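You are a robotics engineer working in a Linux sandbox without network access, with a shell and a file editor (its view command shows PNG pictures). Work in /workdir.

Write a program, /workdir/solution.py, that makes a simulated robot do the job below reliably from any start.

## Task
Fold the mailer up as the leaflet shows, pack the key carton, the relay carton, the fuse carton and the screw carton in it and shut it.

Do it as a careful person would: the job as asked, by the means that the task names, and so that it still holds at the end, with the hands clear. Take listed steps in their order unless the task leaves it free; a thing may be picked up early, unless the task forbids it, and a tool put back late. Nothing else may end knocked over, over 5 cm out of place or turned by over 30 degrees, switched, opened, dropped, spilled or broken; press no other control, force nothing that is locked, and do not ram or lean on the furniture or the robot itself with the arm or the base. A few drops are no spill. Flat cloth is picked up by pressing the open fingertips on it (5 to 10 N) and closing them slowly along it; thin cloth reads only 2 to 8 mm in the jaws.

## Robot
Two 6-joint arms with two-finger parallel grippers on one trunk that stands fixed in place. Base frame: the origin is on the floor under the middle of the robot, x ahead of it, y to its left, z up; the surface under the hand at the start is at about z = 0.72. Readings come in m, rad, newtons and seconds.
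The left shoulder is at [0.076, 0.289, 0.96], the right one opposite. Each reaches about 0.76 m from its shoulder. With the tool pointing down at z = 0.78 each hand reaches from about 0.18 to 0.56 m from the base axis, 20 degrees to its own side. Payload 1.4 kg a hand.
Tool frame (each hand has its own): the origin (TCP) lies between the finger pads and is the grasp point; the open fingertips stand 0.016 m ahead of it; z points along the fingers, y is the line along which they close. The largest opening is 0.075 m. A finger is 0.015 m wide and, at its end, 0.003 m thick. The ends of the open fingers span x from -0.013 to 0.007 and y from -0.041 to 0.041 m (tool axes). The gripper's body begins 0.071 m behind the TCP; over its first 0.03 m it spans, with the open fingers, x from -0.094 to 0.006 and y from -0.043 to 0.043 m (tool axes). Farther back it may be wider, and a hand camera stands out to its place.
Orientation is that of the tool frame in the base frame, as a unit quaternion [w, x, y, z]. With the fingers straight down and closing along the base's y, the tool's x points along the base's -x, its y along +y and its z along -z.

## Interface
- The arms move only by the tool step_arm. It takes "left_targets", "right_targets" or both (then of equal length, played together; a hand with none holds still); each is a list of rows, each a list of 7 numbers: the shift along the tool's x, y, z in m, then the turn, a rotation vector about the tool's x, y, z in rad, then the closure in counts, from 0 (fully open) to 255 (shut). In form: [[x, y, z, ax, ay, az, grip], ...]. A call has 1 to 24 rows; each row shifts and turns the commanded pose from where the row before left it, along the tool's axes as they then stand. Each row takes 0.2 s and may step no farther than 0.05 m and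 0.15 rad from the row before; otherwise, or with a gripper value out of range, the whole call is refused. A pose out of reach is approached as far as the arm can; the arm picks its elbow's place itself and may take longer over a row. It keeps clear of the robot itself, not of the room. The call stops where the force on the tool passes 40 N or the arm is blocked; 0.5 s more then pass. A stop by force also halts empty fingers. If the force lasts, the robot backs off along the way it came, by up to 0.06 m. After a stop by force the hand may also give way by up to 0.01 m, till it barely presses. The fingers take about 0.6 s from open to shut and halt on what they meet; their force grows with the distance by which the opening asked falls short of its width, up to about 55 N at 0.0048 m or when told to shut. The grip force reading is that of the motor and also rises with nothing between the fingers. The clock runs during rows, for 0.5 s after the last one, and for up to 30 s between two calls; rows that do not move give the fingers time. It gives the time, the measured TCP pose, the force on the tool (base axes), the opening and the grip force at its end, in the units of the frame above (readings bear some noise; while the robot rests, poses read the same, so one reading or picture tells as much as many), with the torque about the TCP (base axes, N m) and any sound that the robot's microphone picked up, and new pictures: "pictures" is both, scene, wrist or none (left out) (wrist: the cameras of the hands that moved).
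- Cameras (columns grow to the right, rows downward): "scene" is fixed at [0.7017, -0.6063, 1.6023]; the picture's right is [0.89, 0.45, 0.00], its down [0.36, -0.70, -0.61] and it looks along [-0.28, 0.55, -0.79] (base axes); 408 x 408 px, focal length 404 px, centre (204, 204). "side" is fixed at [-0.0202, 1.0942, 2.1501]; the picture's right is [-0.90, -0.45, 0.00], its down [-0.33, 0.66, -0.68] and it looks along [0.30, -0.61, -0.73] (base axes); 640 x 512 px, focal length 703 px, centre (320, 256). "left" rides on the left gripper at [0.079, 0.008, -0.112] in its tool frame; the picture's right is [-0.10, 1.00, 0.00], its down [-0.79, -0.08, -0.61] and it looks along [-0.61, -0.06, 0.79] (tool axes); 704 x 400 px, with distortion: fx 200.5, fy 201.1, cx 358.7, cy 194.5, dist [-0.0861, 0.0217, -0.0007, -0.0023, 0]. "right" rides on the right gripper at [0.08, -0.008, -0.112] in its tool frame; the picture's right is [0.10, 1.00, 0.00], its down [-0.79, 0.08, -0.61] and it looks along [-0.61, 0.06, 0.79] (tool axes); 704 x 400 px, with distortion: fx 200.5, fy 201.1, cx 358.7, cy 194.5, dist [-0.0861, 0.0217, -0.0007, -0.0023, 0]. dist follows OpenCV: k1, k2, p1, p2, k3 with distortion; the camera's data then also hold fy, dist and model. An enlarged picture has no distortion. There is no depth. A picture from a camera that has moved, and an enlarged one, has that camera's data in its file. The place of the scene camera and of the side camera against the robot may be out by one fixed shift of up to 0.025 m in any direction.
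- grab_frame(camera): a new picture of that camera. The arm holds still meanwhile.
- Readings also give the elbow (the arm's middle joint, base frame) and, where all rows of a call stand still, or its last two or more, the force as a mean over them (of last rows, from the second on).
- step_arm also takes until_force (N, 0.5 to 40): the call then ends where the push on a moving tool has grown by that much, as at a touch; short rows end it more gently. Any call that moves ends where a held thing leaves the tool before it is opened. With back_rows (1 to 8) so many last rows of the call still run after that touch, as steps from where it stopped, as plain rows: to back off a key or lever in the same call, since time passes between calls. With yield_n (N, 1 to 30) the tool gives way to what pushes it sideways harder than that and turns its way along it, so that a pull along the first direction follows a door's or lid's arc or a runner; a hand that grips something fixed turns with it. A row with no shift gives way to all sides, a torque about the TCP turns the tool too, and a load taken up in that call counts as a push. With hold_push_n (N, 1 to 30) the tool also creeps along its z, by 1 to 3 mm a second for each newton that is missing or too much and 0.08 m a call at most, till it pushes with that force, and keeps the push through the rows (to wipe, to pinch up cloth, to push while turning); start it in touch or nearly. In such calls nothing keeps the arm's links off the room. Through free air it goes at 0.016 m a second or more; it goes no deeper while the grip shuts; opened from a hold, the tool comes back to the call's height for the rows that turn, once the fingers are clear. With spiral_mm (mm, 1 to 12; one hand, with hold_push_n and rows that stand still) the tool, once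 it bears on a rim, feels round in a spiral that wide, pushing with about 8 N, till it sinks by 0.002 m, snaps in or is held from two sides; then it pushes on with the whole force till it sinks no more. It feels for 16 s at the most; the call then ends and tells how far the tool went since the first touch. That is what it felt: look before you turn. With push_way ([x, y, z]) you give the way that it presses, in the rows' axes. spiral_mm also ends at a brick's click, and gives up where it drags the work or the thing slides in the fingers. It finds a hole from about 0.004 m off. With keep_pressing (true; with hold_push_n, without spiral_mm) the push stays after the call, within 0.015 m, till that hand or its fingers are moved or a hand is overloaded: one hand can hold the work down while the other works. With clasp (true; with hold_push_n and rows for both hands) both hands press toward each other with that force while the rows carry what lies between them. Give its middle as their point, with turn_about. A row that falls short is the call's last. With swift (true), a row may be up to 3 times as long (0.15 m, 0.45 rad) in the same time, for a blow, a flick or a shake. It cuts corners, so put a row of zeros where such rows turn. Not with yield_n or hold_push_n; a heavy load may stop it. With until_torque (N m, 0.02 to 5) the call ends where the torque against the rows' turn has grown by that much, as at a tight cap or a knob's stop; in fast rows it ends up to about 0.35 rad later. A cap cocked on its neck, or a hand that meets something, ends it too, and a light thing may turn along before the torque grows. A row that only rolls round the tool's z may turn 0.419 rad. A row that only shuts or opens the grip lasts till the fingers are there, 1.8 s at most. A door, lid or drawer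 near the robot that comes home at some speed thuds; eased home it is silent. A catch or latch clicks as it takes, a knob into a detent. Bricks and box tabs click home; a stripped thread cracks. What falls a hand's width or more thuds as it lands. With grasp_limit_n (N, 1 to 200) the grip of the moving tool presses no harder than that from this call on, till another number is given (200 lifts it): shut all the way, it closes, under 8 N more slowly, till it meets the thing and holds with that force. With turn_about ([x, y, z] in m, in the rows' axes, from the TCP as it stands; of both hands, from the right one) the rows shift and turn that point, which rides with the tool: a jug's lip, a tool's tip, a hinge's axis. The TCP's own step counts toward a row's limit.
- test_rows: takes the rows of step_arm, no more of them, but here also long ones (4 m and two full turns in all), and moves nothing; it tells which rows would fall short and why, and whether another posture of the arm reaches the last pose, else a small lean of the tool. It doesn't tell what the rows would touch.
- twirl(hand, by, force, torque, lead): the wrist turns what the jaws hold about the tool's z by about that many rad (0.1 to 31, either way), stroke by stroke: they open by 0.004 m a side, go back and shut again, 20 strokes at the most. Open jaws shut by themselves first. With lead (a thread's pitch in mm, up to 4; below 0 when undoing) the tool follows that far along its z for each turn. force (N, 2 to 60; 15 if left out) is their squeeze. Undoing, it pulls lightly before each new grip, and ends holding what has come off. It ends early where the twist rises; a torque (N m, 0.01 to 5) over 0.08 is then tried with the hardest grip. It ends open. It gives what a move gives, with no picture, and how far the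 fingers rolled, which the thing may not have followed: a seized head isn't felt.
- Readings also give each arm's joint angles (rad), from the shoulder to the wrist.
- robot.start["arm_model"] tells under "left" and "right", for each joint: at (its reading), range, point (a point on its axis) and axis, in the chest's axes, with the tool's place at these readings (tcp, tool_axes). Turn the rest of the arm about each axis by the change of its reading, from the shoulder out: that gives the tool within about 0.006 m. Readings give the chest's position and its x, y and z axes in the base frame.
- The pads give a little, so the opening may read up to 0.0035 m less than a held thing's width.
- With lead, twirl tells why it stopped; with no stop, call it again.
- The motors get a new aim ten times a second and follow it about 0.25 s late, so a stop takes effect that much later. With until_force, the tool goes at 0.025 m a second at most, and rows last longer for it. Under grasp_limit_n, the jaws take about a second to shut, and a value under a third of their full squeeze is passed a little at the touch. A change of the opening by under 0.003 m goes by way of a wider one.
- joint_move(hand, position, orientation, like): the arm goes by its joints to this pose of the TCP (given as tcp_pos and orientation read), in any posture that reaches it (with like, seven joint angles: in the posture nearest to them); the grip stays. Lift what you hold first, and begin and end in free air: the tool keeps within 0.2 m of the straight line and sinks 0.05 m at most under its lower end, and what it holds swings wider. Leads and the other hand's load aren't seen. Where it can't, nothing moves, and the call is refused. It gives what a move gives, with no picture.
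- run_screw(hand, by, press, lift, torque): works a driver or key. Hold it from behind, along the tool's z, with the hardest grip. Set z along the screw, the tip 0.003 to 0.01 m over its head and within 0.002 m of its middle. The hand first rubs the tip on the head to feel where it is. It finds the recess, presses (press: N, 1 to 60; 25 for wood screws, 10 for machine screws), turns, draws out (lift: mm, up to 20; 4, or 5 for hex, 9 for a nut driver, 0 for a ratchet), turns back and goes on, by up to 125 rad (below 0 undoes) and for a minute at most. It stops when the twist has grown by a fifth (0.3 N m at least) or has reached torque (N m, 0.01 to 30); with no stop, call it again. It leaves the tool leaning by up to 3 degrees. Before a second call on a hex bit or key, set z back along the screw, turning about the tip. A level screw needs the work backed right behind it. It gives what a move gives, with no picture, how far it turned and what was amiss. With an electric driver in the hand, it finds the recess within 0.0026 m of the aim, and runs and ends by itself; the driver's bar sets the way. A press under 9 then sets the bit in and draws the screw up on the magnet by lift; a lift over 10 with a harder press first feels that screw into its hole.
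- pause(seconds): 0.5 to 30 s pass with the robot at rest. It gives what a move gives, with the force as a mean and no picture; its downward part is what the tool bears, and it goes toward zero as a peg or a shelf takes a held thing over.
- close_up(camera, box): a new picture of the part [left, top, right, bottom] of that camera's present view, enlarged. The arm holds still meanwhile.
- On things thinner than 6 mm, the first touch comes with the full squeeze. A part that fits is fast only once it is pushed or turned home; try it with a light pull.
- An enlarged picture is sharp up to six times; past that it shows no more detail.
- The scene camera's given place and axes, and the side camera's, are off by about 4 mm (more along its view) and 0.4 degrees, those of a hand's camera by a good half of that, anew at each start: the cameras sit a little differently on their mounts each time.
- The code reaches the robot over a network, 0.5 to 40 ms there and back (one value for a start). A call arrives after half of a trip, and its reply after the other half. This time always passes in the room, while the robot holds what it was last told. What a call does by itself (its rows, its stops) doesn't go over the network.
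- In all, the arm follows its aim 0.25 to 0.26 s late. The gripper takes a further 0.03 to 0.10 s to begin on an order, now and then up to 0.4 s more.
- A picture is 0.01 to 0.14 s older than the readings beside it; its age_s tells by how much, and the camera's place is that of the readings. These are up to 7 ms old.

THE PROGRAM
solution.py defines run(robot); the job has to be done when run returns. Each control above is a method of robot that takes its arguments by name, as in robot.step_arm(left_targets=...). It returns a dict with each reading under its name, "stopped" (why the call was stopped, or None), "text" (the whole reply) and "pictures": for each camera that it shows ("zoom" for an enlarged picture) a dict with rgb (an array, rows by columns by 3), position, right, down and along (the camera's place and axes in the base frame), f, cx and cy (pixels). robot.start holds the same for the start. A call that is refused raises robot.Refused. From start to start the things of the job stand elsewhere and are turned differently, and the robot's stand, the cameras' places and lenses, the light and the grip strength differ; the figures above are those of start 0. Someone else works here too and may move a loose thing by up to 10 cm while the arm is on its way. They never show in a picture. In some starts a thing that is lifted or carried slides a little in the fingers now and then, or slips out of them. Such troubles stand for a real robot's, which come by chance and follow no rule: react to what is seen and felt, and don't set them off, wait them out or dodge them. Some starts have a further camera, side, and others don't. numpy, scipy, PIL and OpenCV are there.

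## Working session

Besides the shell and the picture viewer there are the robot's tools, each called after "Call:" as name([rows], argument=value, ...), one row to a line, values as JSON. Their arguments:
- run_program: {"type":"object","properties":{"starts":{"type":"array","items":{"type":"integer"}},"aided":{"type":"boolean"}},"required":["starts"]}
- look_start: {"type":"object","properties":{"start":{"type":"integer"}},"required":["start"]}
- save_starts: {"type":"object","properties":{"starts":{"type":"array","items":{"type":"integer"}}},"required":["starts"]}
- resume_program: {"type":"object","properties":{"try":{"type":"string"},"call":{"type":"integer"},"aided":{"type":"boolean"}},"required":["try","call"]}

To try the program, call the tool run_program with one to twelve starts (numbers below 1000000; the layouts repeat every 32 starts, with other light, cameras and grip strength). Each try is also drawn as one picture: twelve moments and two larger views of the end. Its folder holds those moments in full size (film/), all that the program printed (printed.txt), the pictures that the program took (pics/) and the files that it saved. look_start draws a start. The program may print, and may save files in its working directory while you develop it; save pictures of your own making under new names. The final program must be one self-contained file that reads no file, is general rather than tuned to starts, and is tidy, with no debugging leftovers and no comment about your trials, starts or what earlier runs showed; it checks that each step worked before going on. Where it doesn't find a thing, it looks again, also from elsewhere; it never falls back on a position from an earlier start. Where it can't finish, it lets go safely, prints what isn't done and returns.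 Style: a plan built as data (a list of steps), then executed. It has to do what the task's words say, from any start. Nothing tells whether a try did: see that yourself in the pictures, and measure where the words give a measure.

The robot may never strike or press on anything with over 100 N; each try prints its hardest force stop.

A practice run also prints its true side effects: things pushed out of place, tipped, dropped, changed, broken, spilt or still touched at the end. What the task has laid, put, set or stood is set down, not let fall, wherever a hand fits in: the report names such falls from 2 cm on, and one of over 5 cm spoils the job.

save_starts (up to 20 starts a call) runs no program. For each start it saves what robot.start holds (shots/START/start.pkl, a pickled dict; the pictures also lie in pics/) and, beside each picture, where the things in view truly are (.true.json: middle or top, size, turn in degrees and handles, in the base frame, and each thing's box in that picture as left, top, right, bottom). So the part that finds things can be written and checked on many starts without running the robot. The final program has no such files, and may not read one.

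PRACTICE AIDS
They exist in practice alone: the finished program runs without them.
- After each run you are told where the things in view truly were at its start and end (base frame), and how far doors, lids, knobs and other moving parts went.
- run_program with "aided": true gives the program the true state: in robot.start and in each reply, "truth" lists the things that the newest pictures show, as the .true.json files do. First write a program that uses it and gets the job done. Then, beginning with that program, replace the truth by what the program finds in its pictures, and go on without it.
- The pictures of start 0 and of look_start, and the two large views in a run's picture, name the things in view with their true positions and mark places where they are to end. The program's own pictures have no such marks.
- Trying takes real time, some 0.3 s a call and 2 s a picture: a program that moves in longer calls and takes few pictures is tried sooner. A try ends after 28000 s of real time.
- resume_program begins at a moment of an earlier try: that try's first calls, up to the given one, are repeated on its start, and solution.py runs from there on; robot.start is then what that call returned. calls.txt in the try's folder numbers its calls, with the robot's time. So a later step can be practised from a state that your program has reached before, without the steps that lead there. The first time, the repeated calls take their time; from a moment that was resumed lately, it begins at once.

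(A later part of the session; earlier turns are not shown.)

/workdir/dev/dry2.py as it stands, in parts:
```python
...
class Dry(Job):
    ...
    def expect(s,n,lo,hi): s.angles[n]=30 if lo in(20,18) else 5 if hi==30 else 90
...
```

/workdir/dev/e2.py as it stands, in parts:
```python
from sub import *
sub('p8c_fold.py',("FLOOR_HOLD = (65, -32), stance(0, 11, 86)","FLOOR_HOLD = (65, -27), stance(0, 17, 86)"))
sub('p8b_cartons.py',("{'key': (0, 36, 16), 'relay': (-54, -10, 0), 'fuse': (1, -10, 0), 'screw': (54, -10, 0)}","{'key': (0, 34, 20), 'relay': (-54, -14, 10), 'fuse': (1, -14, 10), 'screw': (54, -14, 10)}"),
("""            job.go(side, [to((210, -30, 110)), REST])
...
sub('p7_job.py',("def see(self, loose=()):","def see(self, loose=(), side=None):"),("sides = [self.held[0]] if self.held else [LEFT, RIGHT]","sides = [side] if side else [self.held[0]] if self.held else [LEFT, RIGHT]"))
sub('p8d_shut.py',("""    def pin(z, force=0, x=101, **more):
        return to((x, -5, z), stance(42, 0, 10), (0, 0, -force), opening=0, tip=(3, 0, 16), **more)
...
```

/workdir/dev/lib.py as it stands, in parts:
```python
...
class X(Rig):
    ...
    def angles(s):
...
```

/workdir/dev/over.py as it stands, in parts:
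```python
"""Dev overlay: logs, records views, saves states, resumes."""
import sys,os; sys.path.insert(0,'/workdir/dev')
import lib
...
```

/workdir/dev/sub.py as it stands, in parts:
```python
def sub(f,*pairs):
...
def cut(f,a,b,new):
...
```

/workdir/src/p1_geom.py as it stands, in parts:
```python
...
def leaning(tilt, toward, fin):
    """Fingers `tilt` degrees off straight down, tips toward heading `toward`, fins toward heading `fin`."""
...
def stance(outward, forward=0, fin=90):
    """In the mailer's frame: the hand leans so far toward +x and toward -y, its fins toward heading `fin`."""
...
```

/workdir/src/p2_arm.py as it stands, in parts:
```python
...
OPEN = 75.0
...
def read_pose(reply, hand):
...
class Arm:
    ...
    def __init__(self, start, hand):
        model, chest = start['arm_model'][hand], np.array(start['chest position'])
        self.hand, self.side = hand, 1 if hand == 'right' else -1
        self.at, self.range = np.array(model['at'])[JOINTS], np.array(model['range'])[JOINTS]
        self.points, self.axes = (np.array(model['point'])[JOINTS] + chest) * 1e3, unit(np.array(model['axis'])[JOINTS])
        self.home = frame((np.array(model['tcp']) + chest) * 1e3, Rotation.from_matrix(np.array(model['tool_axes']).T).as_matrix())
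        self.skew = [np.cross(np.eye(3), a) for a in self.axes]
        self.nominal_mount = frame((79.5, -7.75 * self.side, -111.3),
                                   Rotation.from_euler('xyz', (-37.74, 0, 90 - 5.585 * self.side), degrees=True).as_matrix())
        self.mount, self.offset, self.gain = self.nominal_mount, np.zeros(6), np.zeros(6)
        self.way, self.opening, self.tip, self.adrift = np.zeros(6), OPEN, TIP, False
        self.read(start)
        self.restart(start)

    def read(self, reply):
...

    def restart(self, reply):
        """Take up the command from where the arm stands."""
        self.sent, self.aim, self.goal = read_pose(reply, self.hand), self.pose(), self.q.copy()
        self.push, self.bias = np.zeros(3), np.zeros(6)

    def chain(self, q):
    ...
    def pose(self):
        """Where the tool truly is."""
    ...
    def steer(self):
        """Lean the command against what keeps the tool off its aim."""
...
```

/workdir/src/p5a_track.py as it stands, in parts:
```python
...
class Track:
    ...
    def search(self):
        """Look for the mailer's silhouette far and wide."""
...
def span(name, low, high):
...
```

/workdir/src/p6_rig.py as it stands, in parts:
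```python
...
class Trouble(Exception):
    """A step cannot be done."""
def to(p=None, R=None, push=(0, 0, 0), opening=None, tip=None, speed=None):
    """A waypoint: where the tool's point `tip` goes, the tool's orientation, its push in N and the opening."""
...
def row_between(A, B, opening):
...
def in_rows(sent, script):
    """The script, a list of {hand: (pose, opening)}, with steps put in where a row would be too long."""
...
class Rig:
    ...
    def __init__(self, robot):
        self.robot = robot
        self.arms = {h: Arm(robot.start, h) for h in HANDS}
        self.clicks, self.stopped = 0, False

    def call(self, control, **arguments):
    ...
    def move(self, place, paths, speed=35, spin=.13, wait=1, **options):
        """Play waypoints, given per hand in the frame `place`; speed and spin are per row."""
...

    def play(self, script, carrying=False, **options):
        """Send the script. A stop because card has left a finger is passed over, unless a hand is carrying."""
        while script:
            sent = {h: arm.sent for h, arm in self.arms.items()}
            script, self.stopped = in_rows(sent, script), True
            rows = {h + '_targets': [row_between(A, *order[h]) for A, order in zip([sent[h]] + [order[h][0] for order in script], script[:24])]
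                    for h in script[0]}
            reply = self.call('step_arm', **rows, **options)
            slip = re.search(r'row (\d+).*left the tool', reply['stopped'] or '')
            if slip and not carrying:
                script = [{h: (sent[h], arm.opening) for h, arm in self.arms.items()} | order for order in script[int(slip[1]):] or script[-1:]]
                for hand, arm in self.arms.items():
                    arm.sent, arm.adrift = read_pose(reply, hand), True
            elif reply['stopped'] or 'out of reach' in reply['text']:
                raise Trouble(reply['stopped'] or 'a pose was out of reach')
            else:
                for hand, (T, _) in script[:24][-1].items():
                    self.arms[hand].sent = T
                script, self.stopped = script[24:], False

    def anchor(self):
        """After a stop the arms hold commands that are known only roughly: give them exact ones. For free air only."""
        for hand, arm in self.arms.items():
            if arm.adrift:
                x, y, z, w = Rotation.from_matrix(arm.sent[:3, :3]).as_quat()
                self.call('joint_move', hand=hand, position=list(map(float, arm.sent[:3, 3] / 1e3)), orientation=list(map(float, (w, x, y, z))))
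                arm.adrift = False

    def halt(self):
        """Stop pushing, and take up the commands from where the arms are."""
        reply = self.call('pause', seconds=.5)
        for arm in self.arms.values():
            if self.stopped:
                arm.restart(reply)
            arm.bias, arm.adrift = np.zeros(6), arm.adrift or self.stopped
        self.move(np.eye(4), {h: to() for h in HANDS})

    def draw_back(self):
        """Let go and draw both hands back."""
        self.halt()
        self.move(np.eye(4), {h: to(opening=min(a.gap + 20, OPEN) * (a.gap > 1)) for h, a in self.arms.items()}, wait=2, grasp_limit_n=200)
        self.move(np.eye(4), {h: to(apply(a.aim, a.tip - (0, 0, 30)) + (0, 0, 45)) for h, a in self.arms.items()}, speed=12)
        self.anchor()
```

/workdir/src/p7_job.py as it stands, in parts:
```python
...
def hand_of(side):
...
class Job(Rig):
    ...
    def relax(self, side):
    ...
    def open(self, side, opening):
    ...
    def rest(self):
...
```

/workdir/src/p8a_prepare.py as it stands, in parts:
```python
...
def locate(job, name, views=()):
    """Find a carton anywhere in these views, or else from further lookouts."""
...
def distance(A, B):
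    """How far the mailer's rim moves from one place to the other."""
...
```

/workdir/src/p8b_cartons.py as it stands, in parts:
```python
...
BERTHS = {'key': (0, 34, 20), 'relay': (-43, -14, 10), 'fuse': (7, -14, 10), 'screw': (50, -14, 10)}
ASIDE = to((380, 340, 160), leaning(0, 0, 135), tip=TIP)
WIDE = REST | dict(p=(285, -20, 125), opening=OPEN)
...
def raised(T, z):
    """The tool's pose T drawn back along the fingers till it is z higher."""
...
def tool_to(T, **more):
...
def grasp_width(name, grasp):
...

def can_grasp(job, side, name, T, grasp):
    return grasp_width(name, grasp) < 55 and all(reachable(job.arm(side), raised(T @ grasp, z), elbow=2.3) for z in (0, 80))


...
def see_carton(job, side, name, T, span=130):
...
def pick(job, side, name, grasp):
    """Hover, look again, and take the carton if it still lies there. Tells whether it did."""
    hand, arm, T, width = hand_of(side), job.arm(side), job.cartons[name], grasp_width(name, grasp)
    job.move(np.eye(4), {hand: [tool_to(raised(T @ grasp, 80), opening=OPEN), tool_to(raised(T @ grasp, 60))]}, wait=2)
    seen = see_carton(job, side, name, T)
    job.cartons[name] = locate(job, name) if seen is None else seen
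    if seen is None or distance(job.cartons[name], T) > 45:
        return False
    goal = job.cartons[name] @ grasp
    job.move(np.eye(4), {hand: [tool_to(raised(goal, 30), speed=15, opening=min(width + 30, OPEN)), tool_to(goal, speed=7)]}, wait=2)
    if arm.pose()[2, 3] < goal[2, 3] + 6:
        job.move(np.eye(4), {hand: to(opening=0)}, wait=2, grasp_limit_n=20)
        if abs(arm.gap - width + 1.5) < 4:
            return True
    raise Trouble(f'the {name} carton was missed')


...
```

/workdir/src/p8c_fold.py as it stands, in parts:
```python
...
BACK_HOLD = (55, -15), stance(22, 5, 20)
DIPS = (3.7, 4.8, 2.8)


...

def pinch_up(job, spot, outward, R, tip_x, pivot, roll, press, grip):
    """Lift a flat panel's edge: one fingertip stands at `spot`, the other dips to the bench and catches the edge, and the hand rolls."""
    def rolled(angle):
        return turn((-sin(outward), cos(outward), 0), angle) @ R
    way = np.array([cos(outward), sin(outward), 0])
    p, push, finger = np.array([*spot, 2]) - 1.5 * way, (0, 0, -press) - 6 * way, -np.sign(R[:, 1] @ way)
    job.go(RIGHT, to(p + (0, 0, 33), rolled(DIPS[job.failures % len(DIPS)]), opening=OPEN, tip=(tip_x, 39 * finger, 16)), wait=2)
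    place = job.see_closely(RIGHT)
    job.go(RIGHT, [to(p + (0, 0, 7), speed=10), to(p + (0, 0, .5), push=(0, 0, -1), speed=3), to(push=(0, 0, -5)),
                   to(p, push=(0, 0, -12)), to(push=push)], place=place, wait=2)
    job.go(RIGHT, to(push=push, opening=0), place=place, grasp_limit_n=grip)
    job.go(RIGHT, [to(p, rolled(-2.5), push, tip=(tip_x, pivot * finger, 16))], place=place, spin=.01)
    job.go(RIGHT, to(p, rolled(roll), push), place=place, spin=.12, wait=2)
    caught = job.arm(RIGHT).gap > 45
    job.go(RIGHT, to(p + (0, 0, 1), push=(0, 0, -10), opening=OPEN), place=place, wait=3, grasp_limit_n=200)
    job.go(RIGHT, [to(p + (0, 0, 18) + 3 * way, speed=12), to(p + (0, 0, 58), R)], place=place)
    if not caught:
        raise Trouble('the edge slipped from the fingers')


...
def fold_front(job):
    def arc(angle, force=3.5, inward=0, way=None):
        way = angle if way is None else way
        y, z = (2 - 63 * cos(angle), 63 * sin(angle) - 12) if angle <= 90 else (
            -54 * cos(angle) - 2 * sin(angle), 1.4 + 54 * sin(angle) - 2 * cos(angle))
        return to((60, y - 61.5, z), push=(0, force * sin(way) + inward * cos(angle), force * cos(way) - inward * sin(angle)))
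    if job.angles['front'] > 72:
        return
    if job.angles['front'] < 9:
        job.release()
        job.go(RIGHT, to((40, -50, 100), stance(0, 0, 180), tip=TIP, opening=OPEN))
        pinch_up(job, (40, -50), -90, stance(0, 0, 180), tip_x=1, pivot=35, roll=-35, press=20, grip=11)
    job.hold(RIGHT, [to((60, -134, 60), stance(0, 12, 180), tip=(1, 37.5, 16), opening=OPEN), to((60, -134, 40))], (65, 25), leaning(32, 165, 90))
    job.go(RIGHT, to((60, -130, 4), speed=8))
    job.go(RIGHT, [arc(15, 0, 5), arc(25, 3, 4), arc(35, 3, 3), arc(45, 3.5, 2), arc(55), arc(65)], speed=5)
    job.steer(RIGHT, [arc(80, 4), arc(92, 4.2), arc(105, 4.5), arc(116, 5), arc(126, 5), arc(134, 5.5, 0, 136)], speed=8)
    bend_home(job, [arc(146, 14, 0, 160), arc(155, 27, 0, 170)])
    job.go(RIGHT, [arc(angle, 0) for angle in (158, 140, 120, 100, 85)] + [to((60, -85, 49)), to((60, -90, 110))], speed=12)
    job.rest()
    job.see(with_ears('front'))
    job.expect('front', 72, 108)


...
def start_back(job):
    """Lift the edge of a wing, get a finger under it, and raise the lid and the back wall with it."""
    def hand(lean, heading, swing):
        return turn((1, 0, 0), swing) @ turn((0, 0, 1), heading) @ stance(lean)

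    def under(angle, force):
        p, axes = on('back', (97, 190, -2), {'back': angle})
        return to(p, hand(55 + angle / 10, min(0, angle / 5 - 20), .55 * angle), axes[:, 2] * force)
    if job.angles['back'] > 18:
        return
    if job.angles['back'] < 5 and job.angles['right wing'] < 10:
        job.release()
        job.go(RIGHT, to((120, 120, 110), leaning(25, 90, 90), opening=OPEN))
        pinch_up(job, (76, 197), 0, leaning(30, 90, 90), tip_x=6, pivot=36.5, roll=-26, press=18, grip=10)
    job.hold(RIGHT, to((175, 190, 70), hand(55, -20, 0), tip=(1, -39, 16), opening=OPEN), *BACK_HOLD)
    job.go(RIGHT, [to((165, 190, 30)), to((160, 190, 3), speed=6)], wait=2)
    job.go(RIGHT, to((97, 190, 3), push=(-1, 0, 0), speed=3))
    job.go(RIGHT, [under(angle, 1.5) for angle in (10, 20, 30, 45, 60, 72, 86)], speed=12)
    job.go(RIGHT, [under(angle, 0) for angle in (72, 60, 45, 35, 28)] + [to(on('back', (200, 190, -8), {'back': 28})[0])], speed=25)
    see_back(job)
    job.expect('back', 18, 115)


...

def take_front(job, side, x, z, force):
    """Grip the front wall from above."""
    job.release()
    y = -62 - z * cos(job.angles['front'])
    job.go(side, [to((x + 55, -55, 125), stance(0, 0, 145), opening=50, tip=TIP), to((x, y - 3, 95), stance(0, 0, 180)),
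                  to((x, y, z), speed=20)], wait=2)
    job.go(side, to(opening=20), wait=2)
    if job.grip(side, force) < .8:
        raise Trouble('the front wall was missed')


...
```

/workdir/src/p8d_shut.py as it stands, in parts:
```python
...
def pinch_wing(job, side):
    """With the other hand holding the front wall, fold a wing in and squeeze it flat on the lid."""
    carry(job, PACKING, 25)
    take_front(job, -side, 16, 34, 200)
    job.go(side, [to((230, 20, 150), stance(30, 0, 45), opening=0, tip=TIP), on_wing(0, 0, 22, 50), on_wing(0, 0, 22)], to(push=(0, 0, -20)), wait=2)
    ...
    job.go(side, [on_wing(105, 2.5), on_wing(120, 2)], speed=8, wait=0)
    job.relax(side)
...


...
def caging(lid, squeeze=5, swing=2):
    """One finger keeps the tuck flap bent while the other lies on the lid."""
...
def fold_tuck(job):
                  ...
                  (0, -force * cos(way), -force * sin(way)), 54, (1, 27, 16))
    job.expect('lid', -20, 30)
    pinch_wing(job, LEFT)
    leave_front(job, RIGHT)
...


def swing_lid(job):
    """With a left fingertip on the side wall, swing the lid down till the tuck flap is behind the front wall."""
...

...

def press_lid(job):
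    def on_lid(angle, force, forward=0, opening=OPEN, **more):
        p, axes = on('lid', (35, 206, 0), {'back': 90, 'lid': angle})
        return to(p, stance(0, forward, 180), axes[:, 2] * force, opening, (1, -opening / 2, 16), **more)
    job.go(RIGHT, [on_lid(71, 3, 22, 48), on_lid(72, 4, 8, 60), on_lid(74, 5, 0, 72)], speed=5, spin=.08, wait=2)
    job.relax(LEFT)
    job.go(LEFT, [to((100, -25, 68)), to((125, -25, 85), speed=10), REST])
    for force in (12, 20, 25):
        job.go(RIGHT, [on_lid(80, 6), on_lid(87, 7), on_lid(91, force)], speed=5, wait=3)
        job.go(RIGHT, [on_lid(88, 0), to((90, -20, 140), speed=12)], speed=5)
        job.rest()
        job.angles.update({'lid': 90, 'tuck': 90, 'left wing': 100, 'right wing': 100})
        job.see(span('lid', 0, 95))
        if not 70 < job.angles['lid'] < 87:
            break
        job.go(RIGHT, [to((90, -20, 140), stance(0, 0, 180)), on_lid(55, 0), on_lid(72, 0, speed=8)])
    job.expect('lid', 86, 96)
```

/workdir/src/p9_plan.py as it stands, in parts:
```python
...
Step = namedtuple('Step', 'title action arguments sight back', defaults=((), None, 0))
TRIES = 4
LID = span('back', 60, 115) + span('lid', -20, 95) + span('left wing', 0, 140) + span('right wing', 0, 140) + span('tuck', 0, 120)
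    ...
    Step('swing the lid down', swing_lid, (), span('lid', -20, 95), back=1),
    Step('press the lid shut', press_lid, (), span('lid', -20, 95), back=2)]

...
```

```bash
cd /workdir; grep -h "out of reach\|other arm" runs/09*/full.txt | cut -c1-600 | head -20; grep -h "^stopped" runs/09*/full.txt | sed 's/[0-9.]\+/N/g' | sort | uniq -c | sort -rn | cut -c1-330 | head -20
```

```text
left hand out of reach, approached as far as the arm can: row 14 (row 14: the arm would meet the other arm; short by 0.022 m and 0.07 rad)
left hand out of reach, approached as far as the arm can: row 3 (row 3: the arm would meet the other arm; short by 0.004 m and 0.0 rad)
stopped in row 2 (left hand): the arm was blocked (arm near the other arm); the commanded pose is now the measured one
left hand out of reach, approached as far as the arm can: row 2 (row 2: the arm would meet the other arm; short by 0.005 m and 0.0 rad)
stopped in row 2 (left hand): the arm was blocked (arm near the other arm); the commanded pose is now the measured one
left hand out of reach, approached as far as the arm can: row 1 (row 1: the arm would meet the other arm; short by 0.007 m and 0.0 rad)
left hand out of reach, approached as far as the arm can: row 1 (row 1: the arm would meet the other arm; short by 0.005 m and 0.0 rad)
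right hand out of reach, approached as far as the arm can: row 1 (row 1: the arm would meet the other arm; short by 0.004 m and 0.0 rad)
left hand out of reach, approached as far as the arm can: row 1 (row 1: the arm would meet the other arm; short by 0.004 m and 0.0 rad)
right hand out of reach, approached as far as the arm can: row 1 (row 1: the arm would meet the other arm; short by 0.006 m and 0.0 rad)
left hand out of reach, approached as far as the arm can: row 1 (row 1: the arm would meet the other arm; short by 0.006 m and 0.017 rad)
right hand out of reach, approached as far as the arm can: row 1 (row 1: the arm would meet the other arm; short by 0.018 m and 0.017 rad)
right hand out of reach, approached as far as the arm can: row 9 (row 9: the arm would meet the other arm; short by 0.004 m and 0.0 rad)
left hand out of reach, approached as far as the arm can: row 13 (row 13: the arm would meet the other arm; short by 0.004 m and 0.052 rad)
left hand out of reach, approached as far as the arm can: row 1 (row 1: the arm would meet the other arm; short by 0.005 m and 0.0 rad)
stopped in row 14 (left hand): the arm was blocked (arm near the other arm); the commanded pose is now the measured one
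      9 stopped in row N (right hand): the held thing left the tool; the commanded pose is now the measured one
      8 stopped in row N (right hand): the force on the tool passed its limit at N N (the readings are from after the stop); the commanded pose is now the measured one
      7 stopped in row N (right hand): the arm was blocked (hand on something outside); the commanded pose is now the measured one
      6 stopped in row N (left hand): the held thing left the tool; the commanded pose is now the measured one
      3 stopped in row N (left hand): the arm was blocked (arm near the robot's body); the commanded pose is now the measured one
      3 stopped in row N (left hand): the arm was blocked (arm near the other arm); the commanded pose is now the measured one
      1 stopped in row N (left hand): the force on the tool passed its limit at N N (the readings are from after the stop); the commanded pose is now the measured one
```

```bash
cd /workdir; cat src/p1_geom.py src/p3_mailer.py; cat dev/lib.py
```

```text
import itertools
import re
from collections import Counter, namedtuple
from contextlib import contextmanager

import cv2
import numpy as np
from scipy.ndimage import distance_transform_edt
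from scipy.optimize import least_squares
from scipy.spatial.distance import cdist
from scipy.spatial.transform import Rotation

# ---------------------------------------------------------------- geometry

HANDS = ('left', 'right')
BENCH = 720.0


def sin(a):
    return np.sin(np.radians(a))


def cos(a):
    return np.cos(np.radians(a))


def unit(v):
    v = np.asarray(v, float)
    return v / (np.linalg.norm(v, axis=-1, keepdims=True) + 1e-12)


def turn(axis, degrees):
    return Rotation.from_rotvec(unit(axis) * np.radians(degrees)).as_matrix()


def frame(p=(0, 0, 0), R=np.eye(3)):
    T = np.eye(4)
    T[:3, :3], T[:3, 3] = R, p
    return T


def flat_frame(x, y, yaw, z=BENCH):
    return frame((x, y, z), turn((0, 0, 1), yaw))


def yaw_of(T):
    return np.degrees(np.arctan2(T[1, 0], T[0, 0]))


def wrap(a, period=360):
    return (a + period / 2) % period - period / 2


def inv(T):
    return frame(-T[:3, :3].T @ T[:3, 3], T[:3, :3].T)


def apply(T, P):
    return np.asarray(P, float) @ T[:3, :3].T + T[:3, 3]


def twist(v):
    return frame(v[:3], Rotation.from_rotvec(v[3:6]).as_matrix())


def untwist(T):
    return np.r_[T[:3, 3], Rotation.from_matrix(T[:3, :3]).as_rotvec()]


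def blend(A, B, t):
    return A @ twist(untwist(inv(A) @ B) * t)


def tool(z, fin):
    """Orientation with the fingers along z and their fins (the tool's -x) toward `fin`."""
    z = unit(z)
    x = unit(z * (z @ fin) - np.asarray(fin, float))
    return np.column_stack([x, np.cross(z, x), z])


def leaning(tilt, toward, fin):
    """Fingers `tilt` degrees off straight down, tips toward heading `toward`, fins toward heading `fin`."""
    return turn((sin(toward), -cos(toward), 0), tilt) @ tool((0, 0, -1), (cos(fin), sin(fin), 0))


def stance(outward, forward=0, fin=90):
    """In the mailer's frame: the hand leans so far toward +x and toward -y, its fins toward heading `fin`."""
    return turn((0, 1, 0), outward) @ turn((1, 0, 0), forward) @ leaning(0, 0, fin)


def lookup(table, key):
    table = np.array(table, float)
    return [np.interp(key, table[:, 0], column) for column in table.T[1:]]
# ---------------------------------------------------------------- the mailer
# Its frame: the origin under the middle of the floor, x to the right, y toward the lid.

CARD = 2.8


def mirrored(outline):
    return [(-x, y) for x, y in outline][::-1]


def make_panels():
    """name: (parent, a point of the crease, its direction, outline on the flat blank)."""
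    def whole(half):
        return half + mirrored(half)
    ear = [(100, 64.3), (153, 64.3), (157, 68.3), (157, 106), (133, 119.3), (100, 121.7)]
    panels = {
        'floor': (None, None, None, whole([(103.2, -61.5), (103.2, 61.5)])),
        'front': ('floor', (0, -61.5), (-1, 0), whole([(0, -114), (7, -117), (10, -124), (100, -124), (100, -61.5)])[1:]),
        'back': ('floor', (0, 61.5), (1, 0), whole([(100, 61.5), (100, 124.4)])),
        'lid': ('back', (0, 124.4), (1, 0), whole([(92.4, 124.4), (92.4, 244.1)])),
        'tuck': ('lid', (0, 244.1), (1, 0), whole([(87.3, 244.1), (87.3, 278), (84.5, 288), (77, 296.5), (65, 300)]))}
    for name, parent, outline in (
            ('front ear', 'front', [(x, -y) for x, y in ear][::-1]),
            ('back ear', 'back', ear),
            ('wing', 'lid', [(92.4, 126.7), (106, 130.4), (119, 138.8), (131, 154), (145.4, 176.5), (145.4, 218), (92.4, 236.6)]),
            ('outer', 'floor', [(103.2, -62.7), (166.4, -62.7), (166.4, 62.7), (103.2, 62.7)]),
            ('top', '{} outer', [(166.4, -58.7), (173.2, -58.4), (173.2, 58.4), (166.4, 58.7)]),
            ('inner', '{} top', [(173.2, -58.4), (233.4, -55.7), (233.4, 55.7), (173.2, 58.4)])):
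        for side, hand in zip((-1, 1), HANDS):
            panels[f'{hand} {name}'] = (parent.format(hand), (side * outline[0][0], 0), (0, -side),
                                        outline if side > 0 else mirrored(outline))
    return panels


PANELS = make_panels()
NAMES = list(PANELS)
SLOTS = [[(x + dx, y + dy) for dx, dy in ((-2.1, -12.7), (-2.1, 12.7), (2.1, 12.7), (2.1, -12.7))]
         for x in (-96.5, 96.5) for y in (-31.8, 31.8)]


def panel_frames(angles):
    """For each panel, the motion from the flat blank to its place with the creases at these angles."""
    frames = {'floor': np.eye(4)}
    for name, (parent, point, way, _) in list(PANELS.items())[1:]:
        a, K, c = angles.get(name, 0), np.array([[0, 0, way[1]], [0, 0, -way[0]], [-way[1], way[0], 0]]), np.array([*point, CARD / 2])
        R = np.eye(3) + sin(a) * K + (1 - cos(a)) * K @ K
        frames[name] = frames[parent] @ frame(c - R @ c, R)
    return frames


def on_crease(name, m):
    for child, (parent, point, way, outline) in list(PANELS.items())[1:]:
        k = 0 if way[1] else 1
        span = [v[1 - k] for v in outline if v[k] == point[k]]
        if name in (child, parent) and abs(m[k] - point[k]) < .01 and min(span) <= m[1 - k] <= max(span):
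            return True
    return False


def make_edges(step=4):
    """Points along all outlines: panel, x, y, direction, whether on a crease."""
    rows = []
    for i, name in enumerate(NAMES):
        for loop in [PANELS[name][3]] + (SLOTS if name == 'floor' else []):
            for a, b in zip(np.array(loop, float), np.roll(loop, -1, 0)):
                n = int(np.linalg.norm(b - a) / step)
                for t in (np.arange(n) + .5) / max(n, 1):
                    m = a + (b - a) * t
                    if abs(m[0]) > 233 and 19 < abs(m[1]) < 44:
                        m[0] = np.copysign(236.3, m[0])
                    rows.append([i, *m, *unit(b - a), on_crease(name, m)])
    return np.array(rows)


EDGES = make_edges()

import sys,glob,pickle,time,json
for _f in sorted(glob.glob('/workdir/src/p*.py')): exec(compile(open(_f).read(),_f,'exec'),globals())
np.set_printoptions(precision=2, suppress=True, linewidth=200)
def load(s): return pickle.load(open(f'/workdir/shots/{s}/start.pkl','rb'))
def truth(s):
    th={}
    for f in glob.glob(f'/workdir/shots/{s}/pics/*.true.json'):
        for t in json.load(open(f))['things']: th[t['name']]=t
    return th
def grid(ims,cols,name='/workdir/v/a.png',sc=1):
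    H=max(i.shape[0] for i in ims); W=max(i.shape[1] for i in ims); o=np.zeros((H*((len(ims)+cols-1)//cols),W*cols,3),np.uint8)
    for k,i in enumerate(ims): o[k//cols*H:k//cols*H+i.shape[0],k%cols*W:k%cols*W+i.shape[1]]=i
    if sc!=1: o=cv2.resize(o,None,fx=sc,fy=sc,interpolation=cv2.INTER_AREA)
    cv2.imwrite(name,o[:,:,::-1])
def short(n):
    S={'mailer front wall':'F','mailer back wall':'B','mailer lid':'lid','mailer tuck flap':'tuck'}
    return S.get(n) or ''.join(w[0] for w in n.split()[1:])
def ints(v): return '['+','.join(str(int(round(x))) for x in v)+']'
class X(Rig):
    flat=NAMES; ang={}
    def __init__(s,robot,state=None):
        s.full=open('full.txt','w'); s.out=open('log.txt','w'); s.robot=robot
        if state:
            s.__dict__.update(pickle.load(open(state,'rb'))); return
        s.calls=0; s.th={}; s.new={}; Rig.__init__(s,robot); s.note(robot.start)
        s.cams={k:View(v) for k,v in robot.start['pictures'].items() if k not in HANDS}
        s.start=[n for n in range(32) if np.abs(np.array(truth(n)['mailer']['centre'])-s.th['mailer']['centre']).max()<.0015][0] if s.th else None
    def p(s,*a): print(*a,file=s.out,flush=True)
    def note(s,r):
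        s.full.write(r['text']+'\n\n'); s.full.flush(); s.r=r
        if r.get('truth'): s.new={t['name']:t for t in r['truth']}; s.th.update(s.new)
    def call(s,c,**k):
        s.calls+=1; r=Rig.call(s,c,**k); s.note(r); return r
    def save(s,name=None):
        for c in s.cams.values(): c.rgb=c.image=None
        pickle.dump({k:v for k,v in s.__dict__.items() if k not in('full','out','robot','r')},open(f'c{s.calls}.st','wb'))
    def calib(s):
        st=s.robot.start; V=[View(p,s.arms.get(n)) for n,p in st['pictures'].items()]; M,_=find_blank(V); sights=[]
        def add(V,M):
            for v in V:
                if v.arm:
                    T,info,n=fit_flat(v,find_blank([v],M)[0])
                    if n>100: sights.append((v,T,info))
                    else: s.p('few',n)
        add(V,M); M,e=calibrate(s.arms,sights,M); c=flat_frame(np.clip(M[0,3],350,400),np.clip(M[1,3],-120,0),0)
        for a in s.arms.values(): a.restart(st)
        for dx,dy,z,tilt,tow,fin in((-20,150,130,0,0,90),(50,160,100,25,20,120),(-30,140,70,10,45,45),(10,150,70,30,90,10)):
            ok=s.move(c,{h:to((dx,-a.side*dy,z),leaning(tilt,tow*a.side,fin*a.side)) for h,a in s.arms.items()},wait=2)
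            if not ok: s.p('calib move failed',s.r['text'][:300])
            add(s.look(*HANDS),M)
        M,e=calibrate(s.arms,sights,M); s.M=M; m=s.th['mailer']
        s.p('cal',round(e,2),ints(M[:2,3]-np.array(m['centre'][:2])*1e3),round(yaw_of(M)-m['yaw'],1),*[f"off{ints(a.offset*1e3)} g{ints(a.gain*1e3)}" for a in s.arms.values()])
        for a in s.arms.values(): a.aim=a.pose()
        pickle.dump(sights,open('sights.pkl','wb'))
    def tip(s,h,T=None):
        a=s.arms[h]; return apply(inv(s.M)@(a.pose() if T is None else T),a.tip)
    def go(s,L=None,R=None,tag='',**k):
        P={h:p for h,p in zip(HANDS,(L,R)) if p is not None}; ok=s.move(s.M,P,**k); r=s.r; o=f"#{s.calls} {tag} "
        for h in P:
            a=s.arms[h]; o+=f"{h[0].upper()}{ints(s.tip(h))} e{ints(s.tip(h)-s.tip(h,a.aim))} F{ints(s.M[:3,:3].T@a.force)} "
            if a.room(a.goal)<.03: o+=f'!!room{a.goal} '
            if abs(a.gap-a.opening)>1.5: o+=f"gap{a.gap:.1f} "
        if r['stopped']: o+='STOP '+r['stopped'][11:90]
        extra=[l for l in r['text'].split('\n') if not l.startswith(('left_','right_','t:','chest','stopped','stops so')) and 'joints allow' not in l]
        if extra: o+=' | '+' '.join(extra)[:300]
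        s.p(o); s.save(); return ok
    def angles(s):
        o=' '.join(f"{short(n)}={t['now']:.0f}" for n,t in sorted(s.new.items()) if 'now' in t and abs(t['now'])>0.6)
        if 'mailer' in s.new:
            m=s.new['mailer']; o+=f" M{ints(apply(inv(s.M),np.array(m['centre'])*1e3))},{m['yaw']-yaw_of(s.M):.0f},{m['tilt']}"
        return o
    def wz(s,name,h,box=(200,40,520,280)):
        r=s.call('close_up',camera=h,box=list(box)); cv2.imwrite(name+'.png',r['pictures']['zoom']['rgb'][:,:,::-1]); s.p('   ',name,s.angles()); s.save()
    def pic(s,name,h):
        v=s.look(h)[0]; cv2.imwrite(name+'.png',v.rgb[:,:,::-1]); s.p('   ',name,s.angles()); pickle.dump((v,s.M,s.new,{k:(a.pose(),a.gap) for k,a in s.arms.items()}),open(name+'.view','wb')); return v
    def zoom(s,name,p=(0,0,30),half=60,cam='scene'):
        c=s.cams[cam]; u=c.project(apply(inv(c.pose)@s.M,p)); s.wz(name,cam,[int(u[0]-half),int(u[1]-half),int(u[0]+half),int(u[1]+half)])
    def setM(s):
        m=s.th['mailer']; s.M=flat_frame(*np.array(m['centre'][:2])*1e3,m['yaw'])
```

```bash
cd /workdir; f=$(grep -l "row 14: the arm would meet" runs/094*/full.txt | head -1); grep -n -B14 -A22 "row 14: the arm would meet" $f | cut -c1-260 | tail -40; grep -h "out of reach" runs/0*/full.txt | grep -v "other arm" | cut -c1-400 | head -8
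```

```text
right hand out of reach, approached as far as the arm can: row 1 (row 1: the arm would meet the robot's body; short by 0.035 m and 0.0 rad)
right hand out of reach, approached as far as the arm can: row 1 (row 1: the arm would meet the robot's body; short by 0.006 m and 0.0 rad)
right hand out of reach, approached as far as the arm can: row 7 (row 7: joint 6 at its end (1 is at the shoulder); short by 0.012 m and 0.122 rad)
right hand out of reach, approached as far as the arm can: row 13 (row 13: joint 4 at its end (1 is at the shoulder); short by 0.015 m and 0.017 rad)
left hand out of reach, approached as far as the arm can: row 1 (row 1: joint 4 at its end (1 is at the shoulder); short by 0.004 m and 0.017 rad)
right hand out of reach, approached as far as the arm can: row 19 (row 19: the arm would meet the robot's body; short by 0.015 m and 0.052 rad)
right hand out of reach, approached as far as the arm can: row 7 (row 7: the arm would meet the robot's body; short by 0.006 m and 0.087 rad)
right hand out of reach, approached as far as the arm can: row 3 (row 3: joint 4 at its end (1 is at the shoulder); short by 0.02 m and 0.035 rad)
```

```bash
cd /workdir; f=$(grep -l "row 14 (row 14: the arm would meet" runs/094*/full.txt | head -1); echo $f; grep -n -m1 -B26 -A22 "row 14 (row 14: the arm would meet" $f | cut -c1-200 | grep -v "elbow\|torque\|grasp_force\|chest"; grep -h -A3 "out of reach" runs/0*/full.txt | grep -i "not run\|rest\|later\|ended\|last" | cut -c1-200 | sort | uniq -c | head
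```

```text
(no output)
```

```bash
cd /workdir; ls runs | tail -15; grep -n "out of reach" runs/094*/full.txt | cut -c1-200 | head -5
```

```text
092_start93
092_start97
093_start97
094_start108
094_start36
094_start40
094_start54
094_start62
094_start70
094_start71
094_start74
094_start79
094_start82
094_start93
094_start97
runs/094_start108/full.txt:8025:left hand out of reach, approached as far as the arm can: row 3 (row 3: the arm would meet the other arm; short by 0.004 m and 0.0 rad)
runs/094_start36/full.txt:7883:left hand out of reach, approached as far as the arm can: row 2 (row 2: the arm would meet the other arm; short by 0.005 m and 0.0 rad)
runs/094_start36/full.txt:8585:left hand out of reach, approached as far as the arm can: row 1 (row 1: the arm would meet the other arm; short by 0.007 m and 0.0 rad)
runs/094_start36/full.txt:9240:left hand out of reach, approached as far as the arm can: row 1 (row 1: the arm would meet the other arm; short by 0.005 m and 0.0 rad)
runs/094_start36/full.txt:9296:right hand out of reach, approached as far as the arm can: row 1 (row 1: the arm would meet the other arm; short by 0.004 m and 0.0 rad)
```

```bash
cd /workdir; sed -n 8000,8034p runs/094_start108/full.txt | cut -c1-260; grep -h "other arm" runs/09[0-3]*/full.txt | head -3 | cut -c1-200
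```

```text
left_finger_gap: 0.0535
left_grasp_force: 0.2
left_joint angles: [0.065, 0.742, 0.0, 1.751, 0.557, 0.681, 1.642]
left_elbow: [0.2594, 0.2859, 1.1553]
right_tcp_pos: [0.3406, -0.019, 0.7651]
right_orientation: [-0.012, -0.7, 0.714, -0.012]
right_force: [-1.1, 1.7, 22.6]
right_torque: [0.09, -0.22, 0.04]
right_finger_gap: 0.002
right_grasp_force: 60.1
right_joint angles: [0.864, 0.857, 0.0, 1.491, 0.82, 1.592, -0.686]
right_elbow: [0.2026, -0.1309, 1.1324]
left joints allow a turn about the tool's z of: [3.84, -0.349]
chest position: [-0.0001, 0.0001, 0.96]
chest axes: [[1.0, 0.0, 0.0002], [0.0, 1.0, -0.0001], [-0.0002, 0.0001, 1.0]]

#456 t: 885.2
left_tcp_pos: [0.4531, 0.1034, 0.8508]
left_orientation: [-0.303, -0.628, 0.648, -0.306]
left_force: [2.5, 3.0, -0.6]
left_torque: [-0.02, 0.0, -0.05]
left_finger_gap: 0.0558
left_grasp_force: 0.1
left_joint angles: [0.099, 0.731, 0.0, 1.773, 0.529, 0.686, 1.689]
left_elbow: [0.2555, 0.2796, 1.1551]
left hand out of reach, approached as far as the arm can: row 3 (row 3: the arm would meet the other arm; short by 0.004 m and 0.0 rad)
right_tcp_pos: [0.3407, -0.0191, 0.7651]
right_orientation: [-0.012, -0.7, 0.714, -0.012]
right_force: [0.3, 1.7, 22.7]
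right_torque: [0.14, -0.13, 0.02]
right_finger_gap: 0.002
right_grasp_force: 59.8
right_joint angles: [0.864, 0.857, 0.0, 1.491, 0.82, 1.592, -0.686]
right_elbow: [0.2026, -0.1309, 1.1324]
left joints allow a turn about the tool's z of: [2.094, 0.0]
left hand out of reach, approached as far as the arm can: row 14 (row 14: the arm would meet the other arm; short by 0.022 m and 0.07 rad)
```

```bash
cd /workdir; cat > /tmp/sw.py <<'E'
import re,sys,glob,numpy as np
for f in sorted(glob.glob('/workdir/runs/'+sys.argv[1]+'*/trace.txt')):
    L=[l for l in open(f) if re.search(r'swing_lid:\d+ R\[',l)]
    if not L: continue
    o=[]
    for l in L:
        x,y,z=map(int,re.search(r'R\[(-?\d+),(-?\d+),(-?\d+)\]',l).groups())
        o.append((np.hypot(y-61.5,z-62.9),np.degrees(np.arctan2(61.5-y,z-62.9))))
    print(f.split('/')[3],' '.join(f'{a-16.6:.0f}/{r:.0f}' for r,a in o))
E
python3 /tmp/sw.py 094; python3 /tmp/sw.py 092; cd dev; python3 -c "
from lib import *
p=caging(0)['p']; print(p,np.hypot(p[1]-61.5,p[2]-62.9),np.degrees(np.arctan2(61.5 - p[1], p[2] - 62.9)))"
```

```text
094_start108 8/106 17/112 22/114 29/116 39/116 51/113 60/112 70/113
094_start40 9/114 13/114 18/114 25/117 29/112 33/113 40/114 48/114 57/114 66/114 70/114
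094_start54 9/109 16/114 22/116 28/111 34/113 42/112 49/116 57/115 66/115 70/115
094_start70 9/113 14/113 19/112 25/116 32/112 40/114 48/113 56/113 65/114 70/114
094_start71 7/110 13/111 17/114 19/114 23/115 29/118 39/117 49/116 59/115 69/114
094_start74 7/113 12/114 17/114 22/115 27/114 36/116 47/116 58/115 62/114 63/114 63/113 63/113 63/113 63/113 63/114 63/113 63/114 63/113 63/113 63/113 63/113 63/113
094_start79 9/111 16/110 22/114 26/112 31/114 37/114 42/115 50/115 58/115 65/115 70/115
094_start97 8/111 13/112 16/113 21/115 26/116 36/116 45/117 53/113 62/114 70/114
092_start37 8/113 12/112 16/113 23/115 32/115 41/114 51/113 61/113 70/115
092_start53 8/114 13/113 16/113 20/114 24/115 29/115 37/115 45/115 53/114 61/114 69/114
[ 35.    28.52 172.19] 114.15349056870672 16.79050819094945
```

```bash
cd /workdir/dev; cat > /tmp/ed.py <<'E'
import sys; sys.path.insert(0,'/workdir/dev')
from sub import *
cut('p6_rig.py','    def play(','    def anchor(','''    def play(self, script, carrying=False, **options):
        """Send the script. A row that falls a little short is passed over, and so is card leaving a finger, unless a hand is carrying."""
        while script:
            sent = {h: arm.sent for h, arm in self.arms.items()}
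            script = in_rows(sent, script)
            rows = {h + '_targets': [row_between(A, *order[h]) for A, order in zip([sent[h]] + [order[h][0] for order in script], script[:24])]
                    for h in script[0]}
            reply = self.call('step_arm', **rows, **options)
            if reply['stopped']:
                for hand, arm in self.arms.items():
                    arm.sent, arm.adrift = read_pose(reply, hand), True
                slip = re.search(r'row (\\d+).*left the tool', reply['stopped'])
                if carrying or not slip:
                    raise Trouble(reply['stopped'])
                script = [{h: (sent[h], arm.opening) for h, arm in self.arms.items()} | order for order in script[int(slip[1]):] or script[-1:]]
                continue
            short = re.search(r'out of reach.*?row (\\d+).*short by ([\\d.]+) m', reply['text'])
            played = int(short[1]) if short else min(len(script), 24)
            for hand, (T, _) in script[played - 1].items():
                self.arms[hand].sent = T
                self.arms[hand].adrift |= bool(short)
            if 'out of reach' in reply['text'] and not (short and float(short[2]) < .0065):
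                raise Trouble('a pose was out of reach')
            script = script[played:]

''')
cut('p6_rig.py','    def halt(','    def draw_back(','''    def halt(self):
        """Stop pushing, and take up the aims from where the arms are."""
        self.call('pause', seconds=.5)
        for arm in self.arms.values():
            arm.restart()
        self.move(np.eye(4), {h: to() for h in HANDS})

''')
sub('p6_rig.py',('self.clicks, self.stopped = 0, False','self.clicks = 0'),('+ (0, 0, 45))','+ (0, -12 * a.side, 45))'))
sub('p2_arm.py',('''        self.read(start)
        self.restart(start)
''','''        self.sent = read_pose(start, hand)
        self.read(start)
        self.restart()
'''),('''    def restart(self, reply):
        """Take up the command from where the arm stands."""
        self.sent, self.aim, self.goal = read_pose(reply, self.hand), self.pose(), self.q.copy()
        self.push, self.bias = np.zeros(3), np.zeros(6)
''','''    def restart(self):
        """Take up the aim from where the arm stands."""
        self.aim, self.goal, self.push, self.bias = self.pose(), self.q.copy(), np.zeros(3), np.zeros(6)
'''))
sub('p8c_fold.py',('DIPS = (3.7, 4.8, 2.8)\n',''),
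 ('def pinch_up(job, spot, outward, R, tip_x, pivot, roll, press, grip):','def pinch_up(job, spot, outward, R, dips, tip_x, pivot, roll, press, grip):'),
 ('rolled(DIPS[job.failures % len(DIPS)])','rolled(dips[job.failures % len(dips)])'),
 ('''to(push=push, opening=0), place=place, grasp_limit_n=grip)''','''to(push=push, opening=0), place=place, grasp_limit_n=7)'''),
 ('place=place, spin=.01)','place=place, spin=.01, grasp_limit_n=grip)'),
 ('stance(0, 0, 180), tip_x=1, pivot=35, roll=-35, press=20, grip=11)','stance(0, 0, 180), dips=(3.5, 4.8, 2.8), tip_x=1, pivot=35, roll=-35, press=20, grip=14)'),
 ('leaning(30, 90, 90), tip_x=6, pivot=36.5, roll=-26, press=18, grip=10)','leaning(30, 90, 90), dips=(1.8, 2.8, 1), tip_x=6, pivot=36.5, roll=-26, press=17, grip=10)'),
 ('''def take_front(job, side, x, z, force):''','''def take_front(job, side, x, z, force, lean=0):'''),
 ('''                  to((x, y, z), speed=20)], wait=2)''','''                  to((x, y, z), stance(lean, 0, 180), speed=20)], wait=2)'''))
sub('p8d_shut.py',('take_front(job, -side, 16, 34, 200)','take_front(job, -side, 32, 34, 200, lean=12)'),
 ("""    job.expect('lid', -20, 30)
""","""    if job.angles['lid'] > 70:
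        return
    job.expect('lid', -20, 30)
"""))
cut('p8d_shut.py','def swing_lid(',None,'''def on_lid(angle, force, forward=0, opening=OPEN, **more):
    p, axes = on('lid', (35, 206, 0), {'back': 90, 'lid': angle})
    return to(p, stance(0, forward, 180), axes[:, 2] * force, opening, (1, -opening / 2, 16), **more)


def push_lid(job, force):
    job.go(RIGHT, [on_lid(80, 6), on_lid(87, 7), on_lid(91, force)], speed=5, wait=3)
    job.go(RIGHT, [on_lid(88, 0), to((90, -20, 140), speed=12)], speed=5)
    job.rest()
    job.angles.update({'lid': 90, 'tuck': 90, 'left wing': 100, 'right wing': 100})
    job.see(span('lid', 0, 95))


def lower_lid(job):
    """Lead the lid down, squeezing so that the tuck flap's end clears the front wall; if it catches, go back and squeeze more."""
    def polar(p):
        return np.hypot(p[1] - 61.5, p[2] - 62.9), np.degrees(np.arctan2(61.5 - p[1], p[2] - 62.9))
    (radius, start), lid, squeeze, swing, stalls = polar(caging(0)['p']), 0, 4, 2, 0
    for _ in range(36):
        job.go(RIGHT, caging(min(lid + 9, 70), squeeze, swing), speed=5, wait=2)
        reach, angle = polar(job.tip(RIGHT))
        gain, lid = angle - start - lid, angle - start
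        if lid > 68:
            return
        squeeze = np.clip(squeeze + .25 * (reach - radius + 2), 1, 10)
        swing = np.clip(swing + .6 * (gain < min(5, 68 - lid + gain)) - .6 * (gain > 11), 0, 6)
        stalls = stalls + 1 if lid > 52 and gain < 1.2 else 0
        if stalls == 2:
            lid, radius, squeeze, swing, stalls = lid - 12, radius - 4, squeeze + 1.2, max(swing - 1.2, 1), 0
            job.go(RIGHT, caging(lid, squeeze, 0), speed=5, wait=3)
    raise Trouble('the lid does not come down')


def swing_lid(job):
    """With a left fingertip on the side wall, swing the lid down till the tuck flap is behind the front wall."""
    def pin(z, force=0, x=100, **more):
        return to((x, -25, z), stance(42, 0, 10), (0, 0, -force), opening=0, tip=(-4.7, 0, 16), **more)
    if job.angles['lid'] > 70:
        return
    job.go(LEFT, pin(100, x=150), wait=2)
    job.see(span('lid', -10, 30), LEFT)
    job.go(LEFT, [pin(80, speed=15), pin(72, speed=6)], wait=3)
    job.steer(LEFT, [pin(72)])
    job.go(LEFT, [pin(67, 2, speed=3), pin(66, 15)], wait=3)
    if job.tip(LEFT)[2] < 58:
        raise Trouble('the fingertip slipped off the side wall')
    lower_lid(job)
    job.go(RIGHT, [on_lid(71, 3, 22, 48), on_lid(72, 4, 8, 60), on_lid(74, 5, 0, 72)], speed=5, spin=.08, wait=2)
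    job.relax(LEFT)
    job.go(LEFT, [to((100, -25, 68)), to((125, -25, 85), speed=10), REST])
    push_lid(job, 12)
    job.expect('lid', 70, 105)


def press_lid(job):
    if job.angles['lid'] < 87:
        job.go(RIGHT, [to((90, -20, 140), stance(0, 0, 180), opening=OPEN), on_lid(55, 0), on_lid(72, 0, speed=8)])
        push_lid(job, 20 + 2 * job.failures)
    job.expect('lid', 86, 105)
''')
sub('p8b_cartons.py',('to((380, 340, 160)','to((450, 310, 170)'),
('''    job.move(np.eye(4), {hand: [tool_to(raised(T @ grasp, 80), opening=OPEN), tool_to(raised(T @ grasp, 60))]}, wait=2)
    seen = see_carton(job, side, name, T)
    job.cartons[name] = locate(job, name) if seen is None else seen
    if seen is None or distance(job.cartons[name], T) > 45:
        return False
''','''    job.move(np.eye(4), {hand: tool_to(raised(T @ grasp, 80), opening=OPEN)}, wait=0)
    for _ in range(3):
        T = job.cartons[name]
        job.move(np.eye(4), {hand: tool_to(raised(T @ grasp, 60))}, wait=2)
        seen = see_carton(job, side, name, T)
        job.cartons[name] = locate(job, name) if seen is None else seen
        if seen is None or distance(seen, T) > 45 or not can_grasp(job, side, name, seen, grasp, 2.4):
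            return False
        if distance(seen, T) < 18:
            break
'''),
('hand, arm, T, width = hand_of(side), job.arm(side), job.cartons[name], grasp_width(name, grasp)','hand, arm, T, width = hand_of(side), job.arm(side), job.cartons[name], grasp_width(name, grasp)'),
('def can_grasp(job, side, name, T, grasp):','def can_grasp(job, side, name, T, grasp, elbow=2.3):'),('z), elbow=2.3)','z), elbow=elbow)'))
sub('p9_plan.py',('TRIES = 4','TRIES = 5'),(', back=2)]',')]'))
E
python3 /tmp/ed.py; cd ..; grep -n "restart\|stopped" src/*.py; grep -n -A8 "def reachable\|def distance" src/*.py
```

```text
src/p2_arm.py:36:        self.restart()
src/p2_arm.py:43:    def restart(self):
src/p6_rig.py:87:            if reply['stopped']:
src/p6_rig.py:90:                slip = re.search(r'row (\d+).*left the tool', reply['stopped'])
src/p6_rig.py:92:                    raise Trouble(reply['stopped'])
src/p6_rig.py:116:            arm.restart()
src/p8a_prepare.py:73:def distance(A, B):
src/p8a_prepare.py-74-    """How far the mailer's rim moves from one place to the other."""
src/p8a_prepare.py-75-    return np.linalg.norm(A[:2, 3] - B[:2, 3]) + 200 * abs(np.radians(wrap(yaw_of(A) - yaw_of(B))))
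src/p8a_prepare.py-76-
src/p8a_prepare.py-77-
src/p8a_prepare.py-78-def plan_route(job):
src/p8a_prepare.py-79-    """Choose where the blank is to lie, and a way there that keeps clear of all that has to stay."""
src/p8a_prepare.py-80-    def route(shift):
src/p8a_prepare.py-81-        n = int((distance(job.place, goal) + np.hypot(*shift)) / 7) + 2
--
src/p8a_prepare.py:122:def reachable(arm, T, elbow=np.pi):
src/p8a_prepare.py-123-    corners = apply(T, [(86, 0, -117), (-94, 43, -70), (-94, -43, -70), (6, 43, -70), (6, -43, -70)])
src/p8a_prepare.py-124-    return corners[0, 0] > 197 and corners[:, 0].min() > 172 and arm.reach(T, elbow) > .12
src/p8a_prepare.py-125-
src/p8a_prepare.py-126-
src/p8a_prepare.py-127-def cage_reach(job, cage, route):
src/p8a_prepare.py-128-    """For how many places of the route the two hands can keep their fingertips in these nooks."""
src/p8a_prepare.py-129-    for i in range(0, len(route) + 2, 3):
src/p8a_prepare.py-130-        right, left = (nook_point(route[min(i, len(route) - 1)], nook, 15 * (i == 0)) for nook in cage)
```

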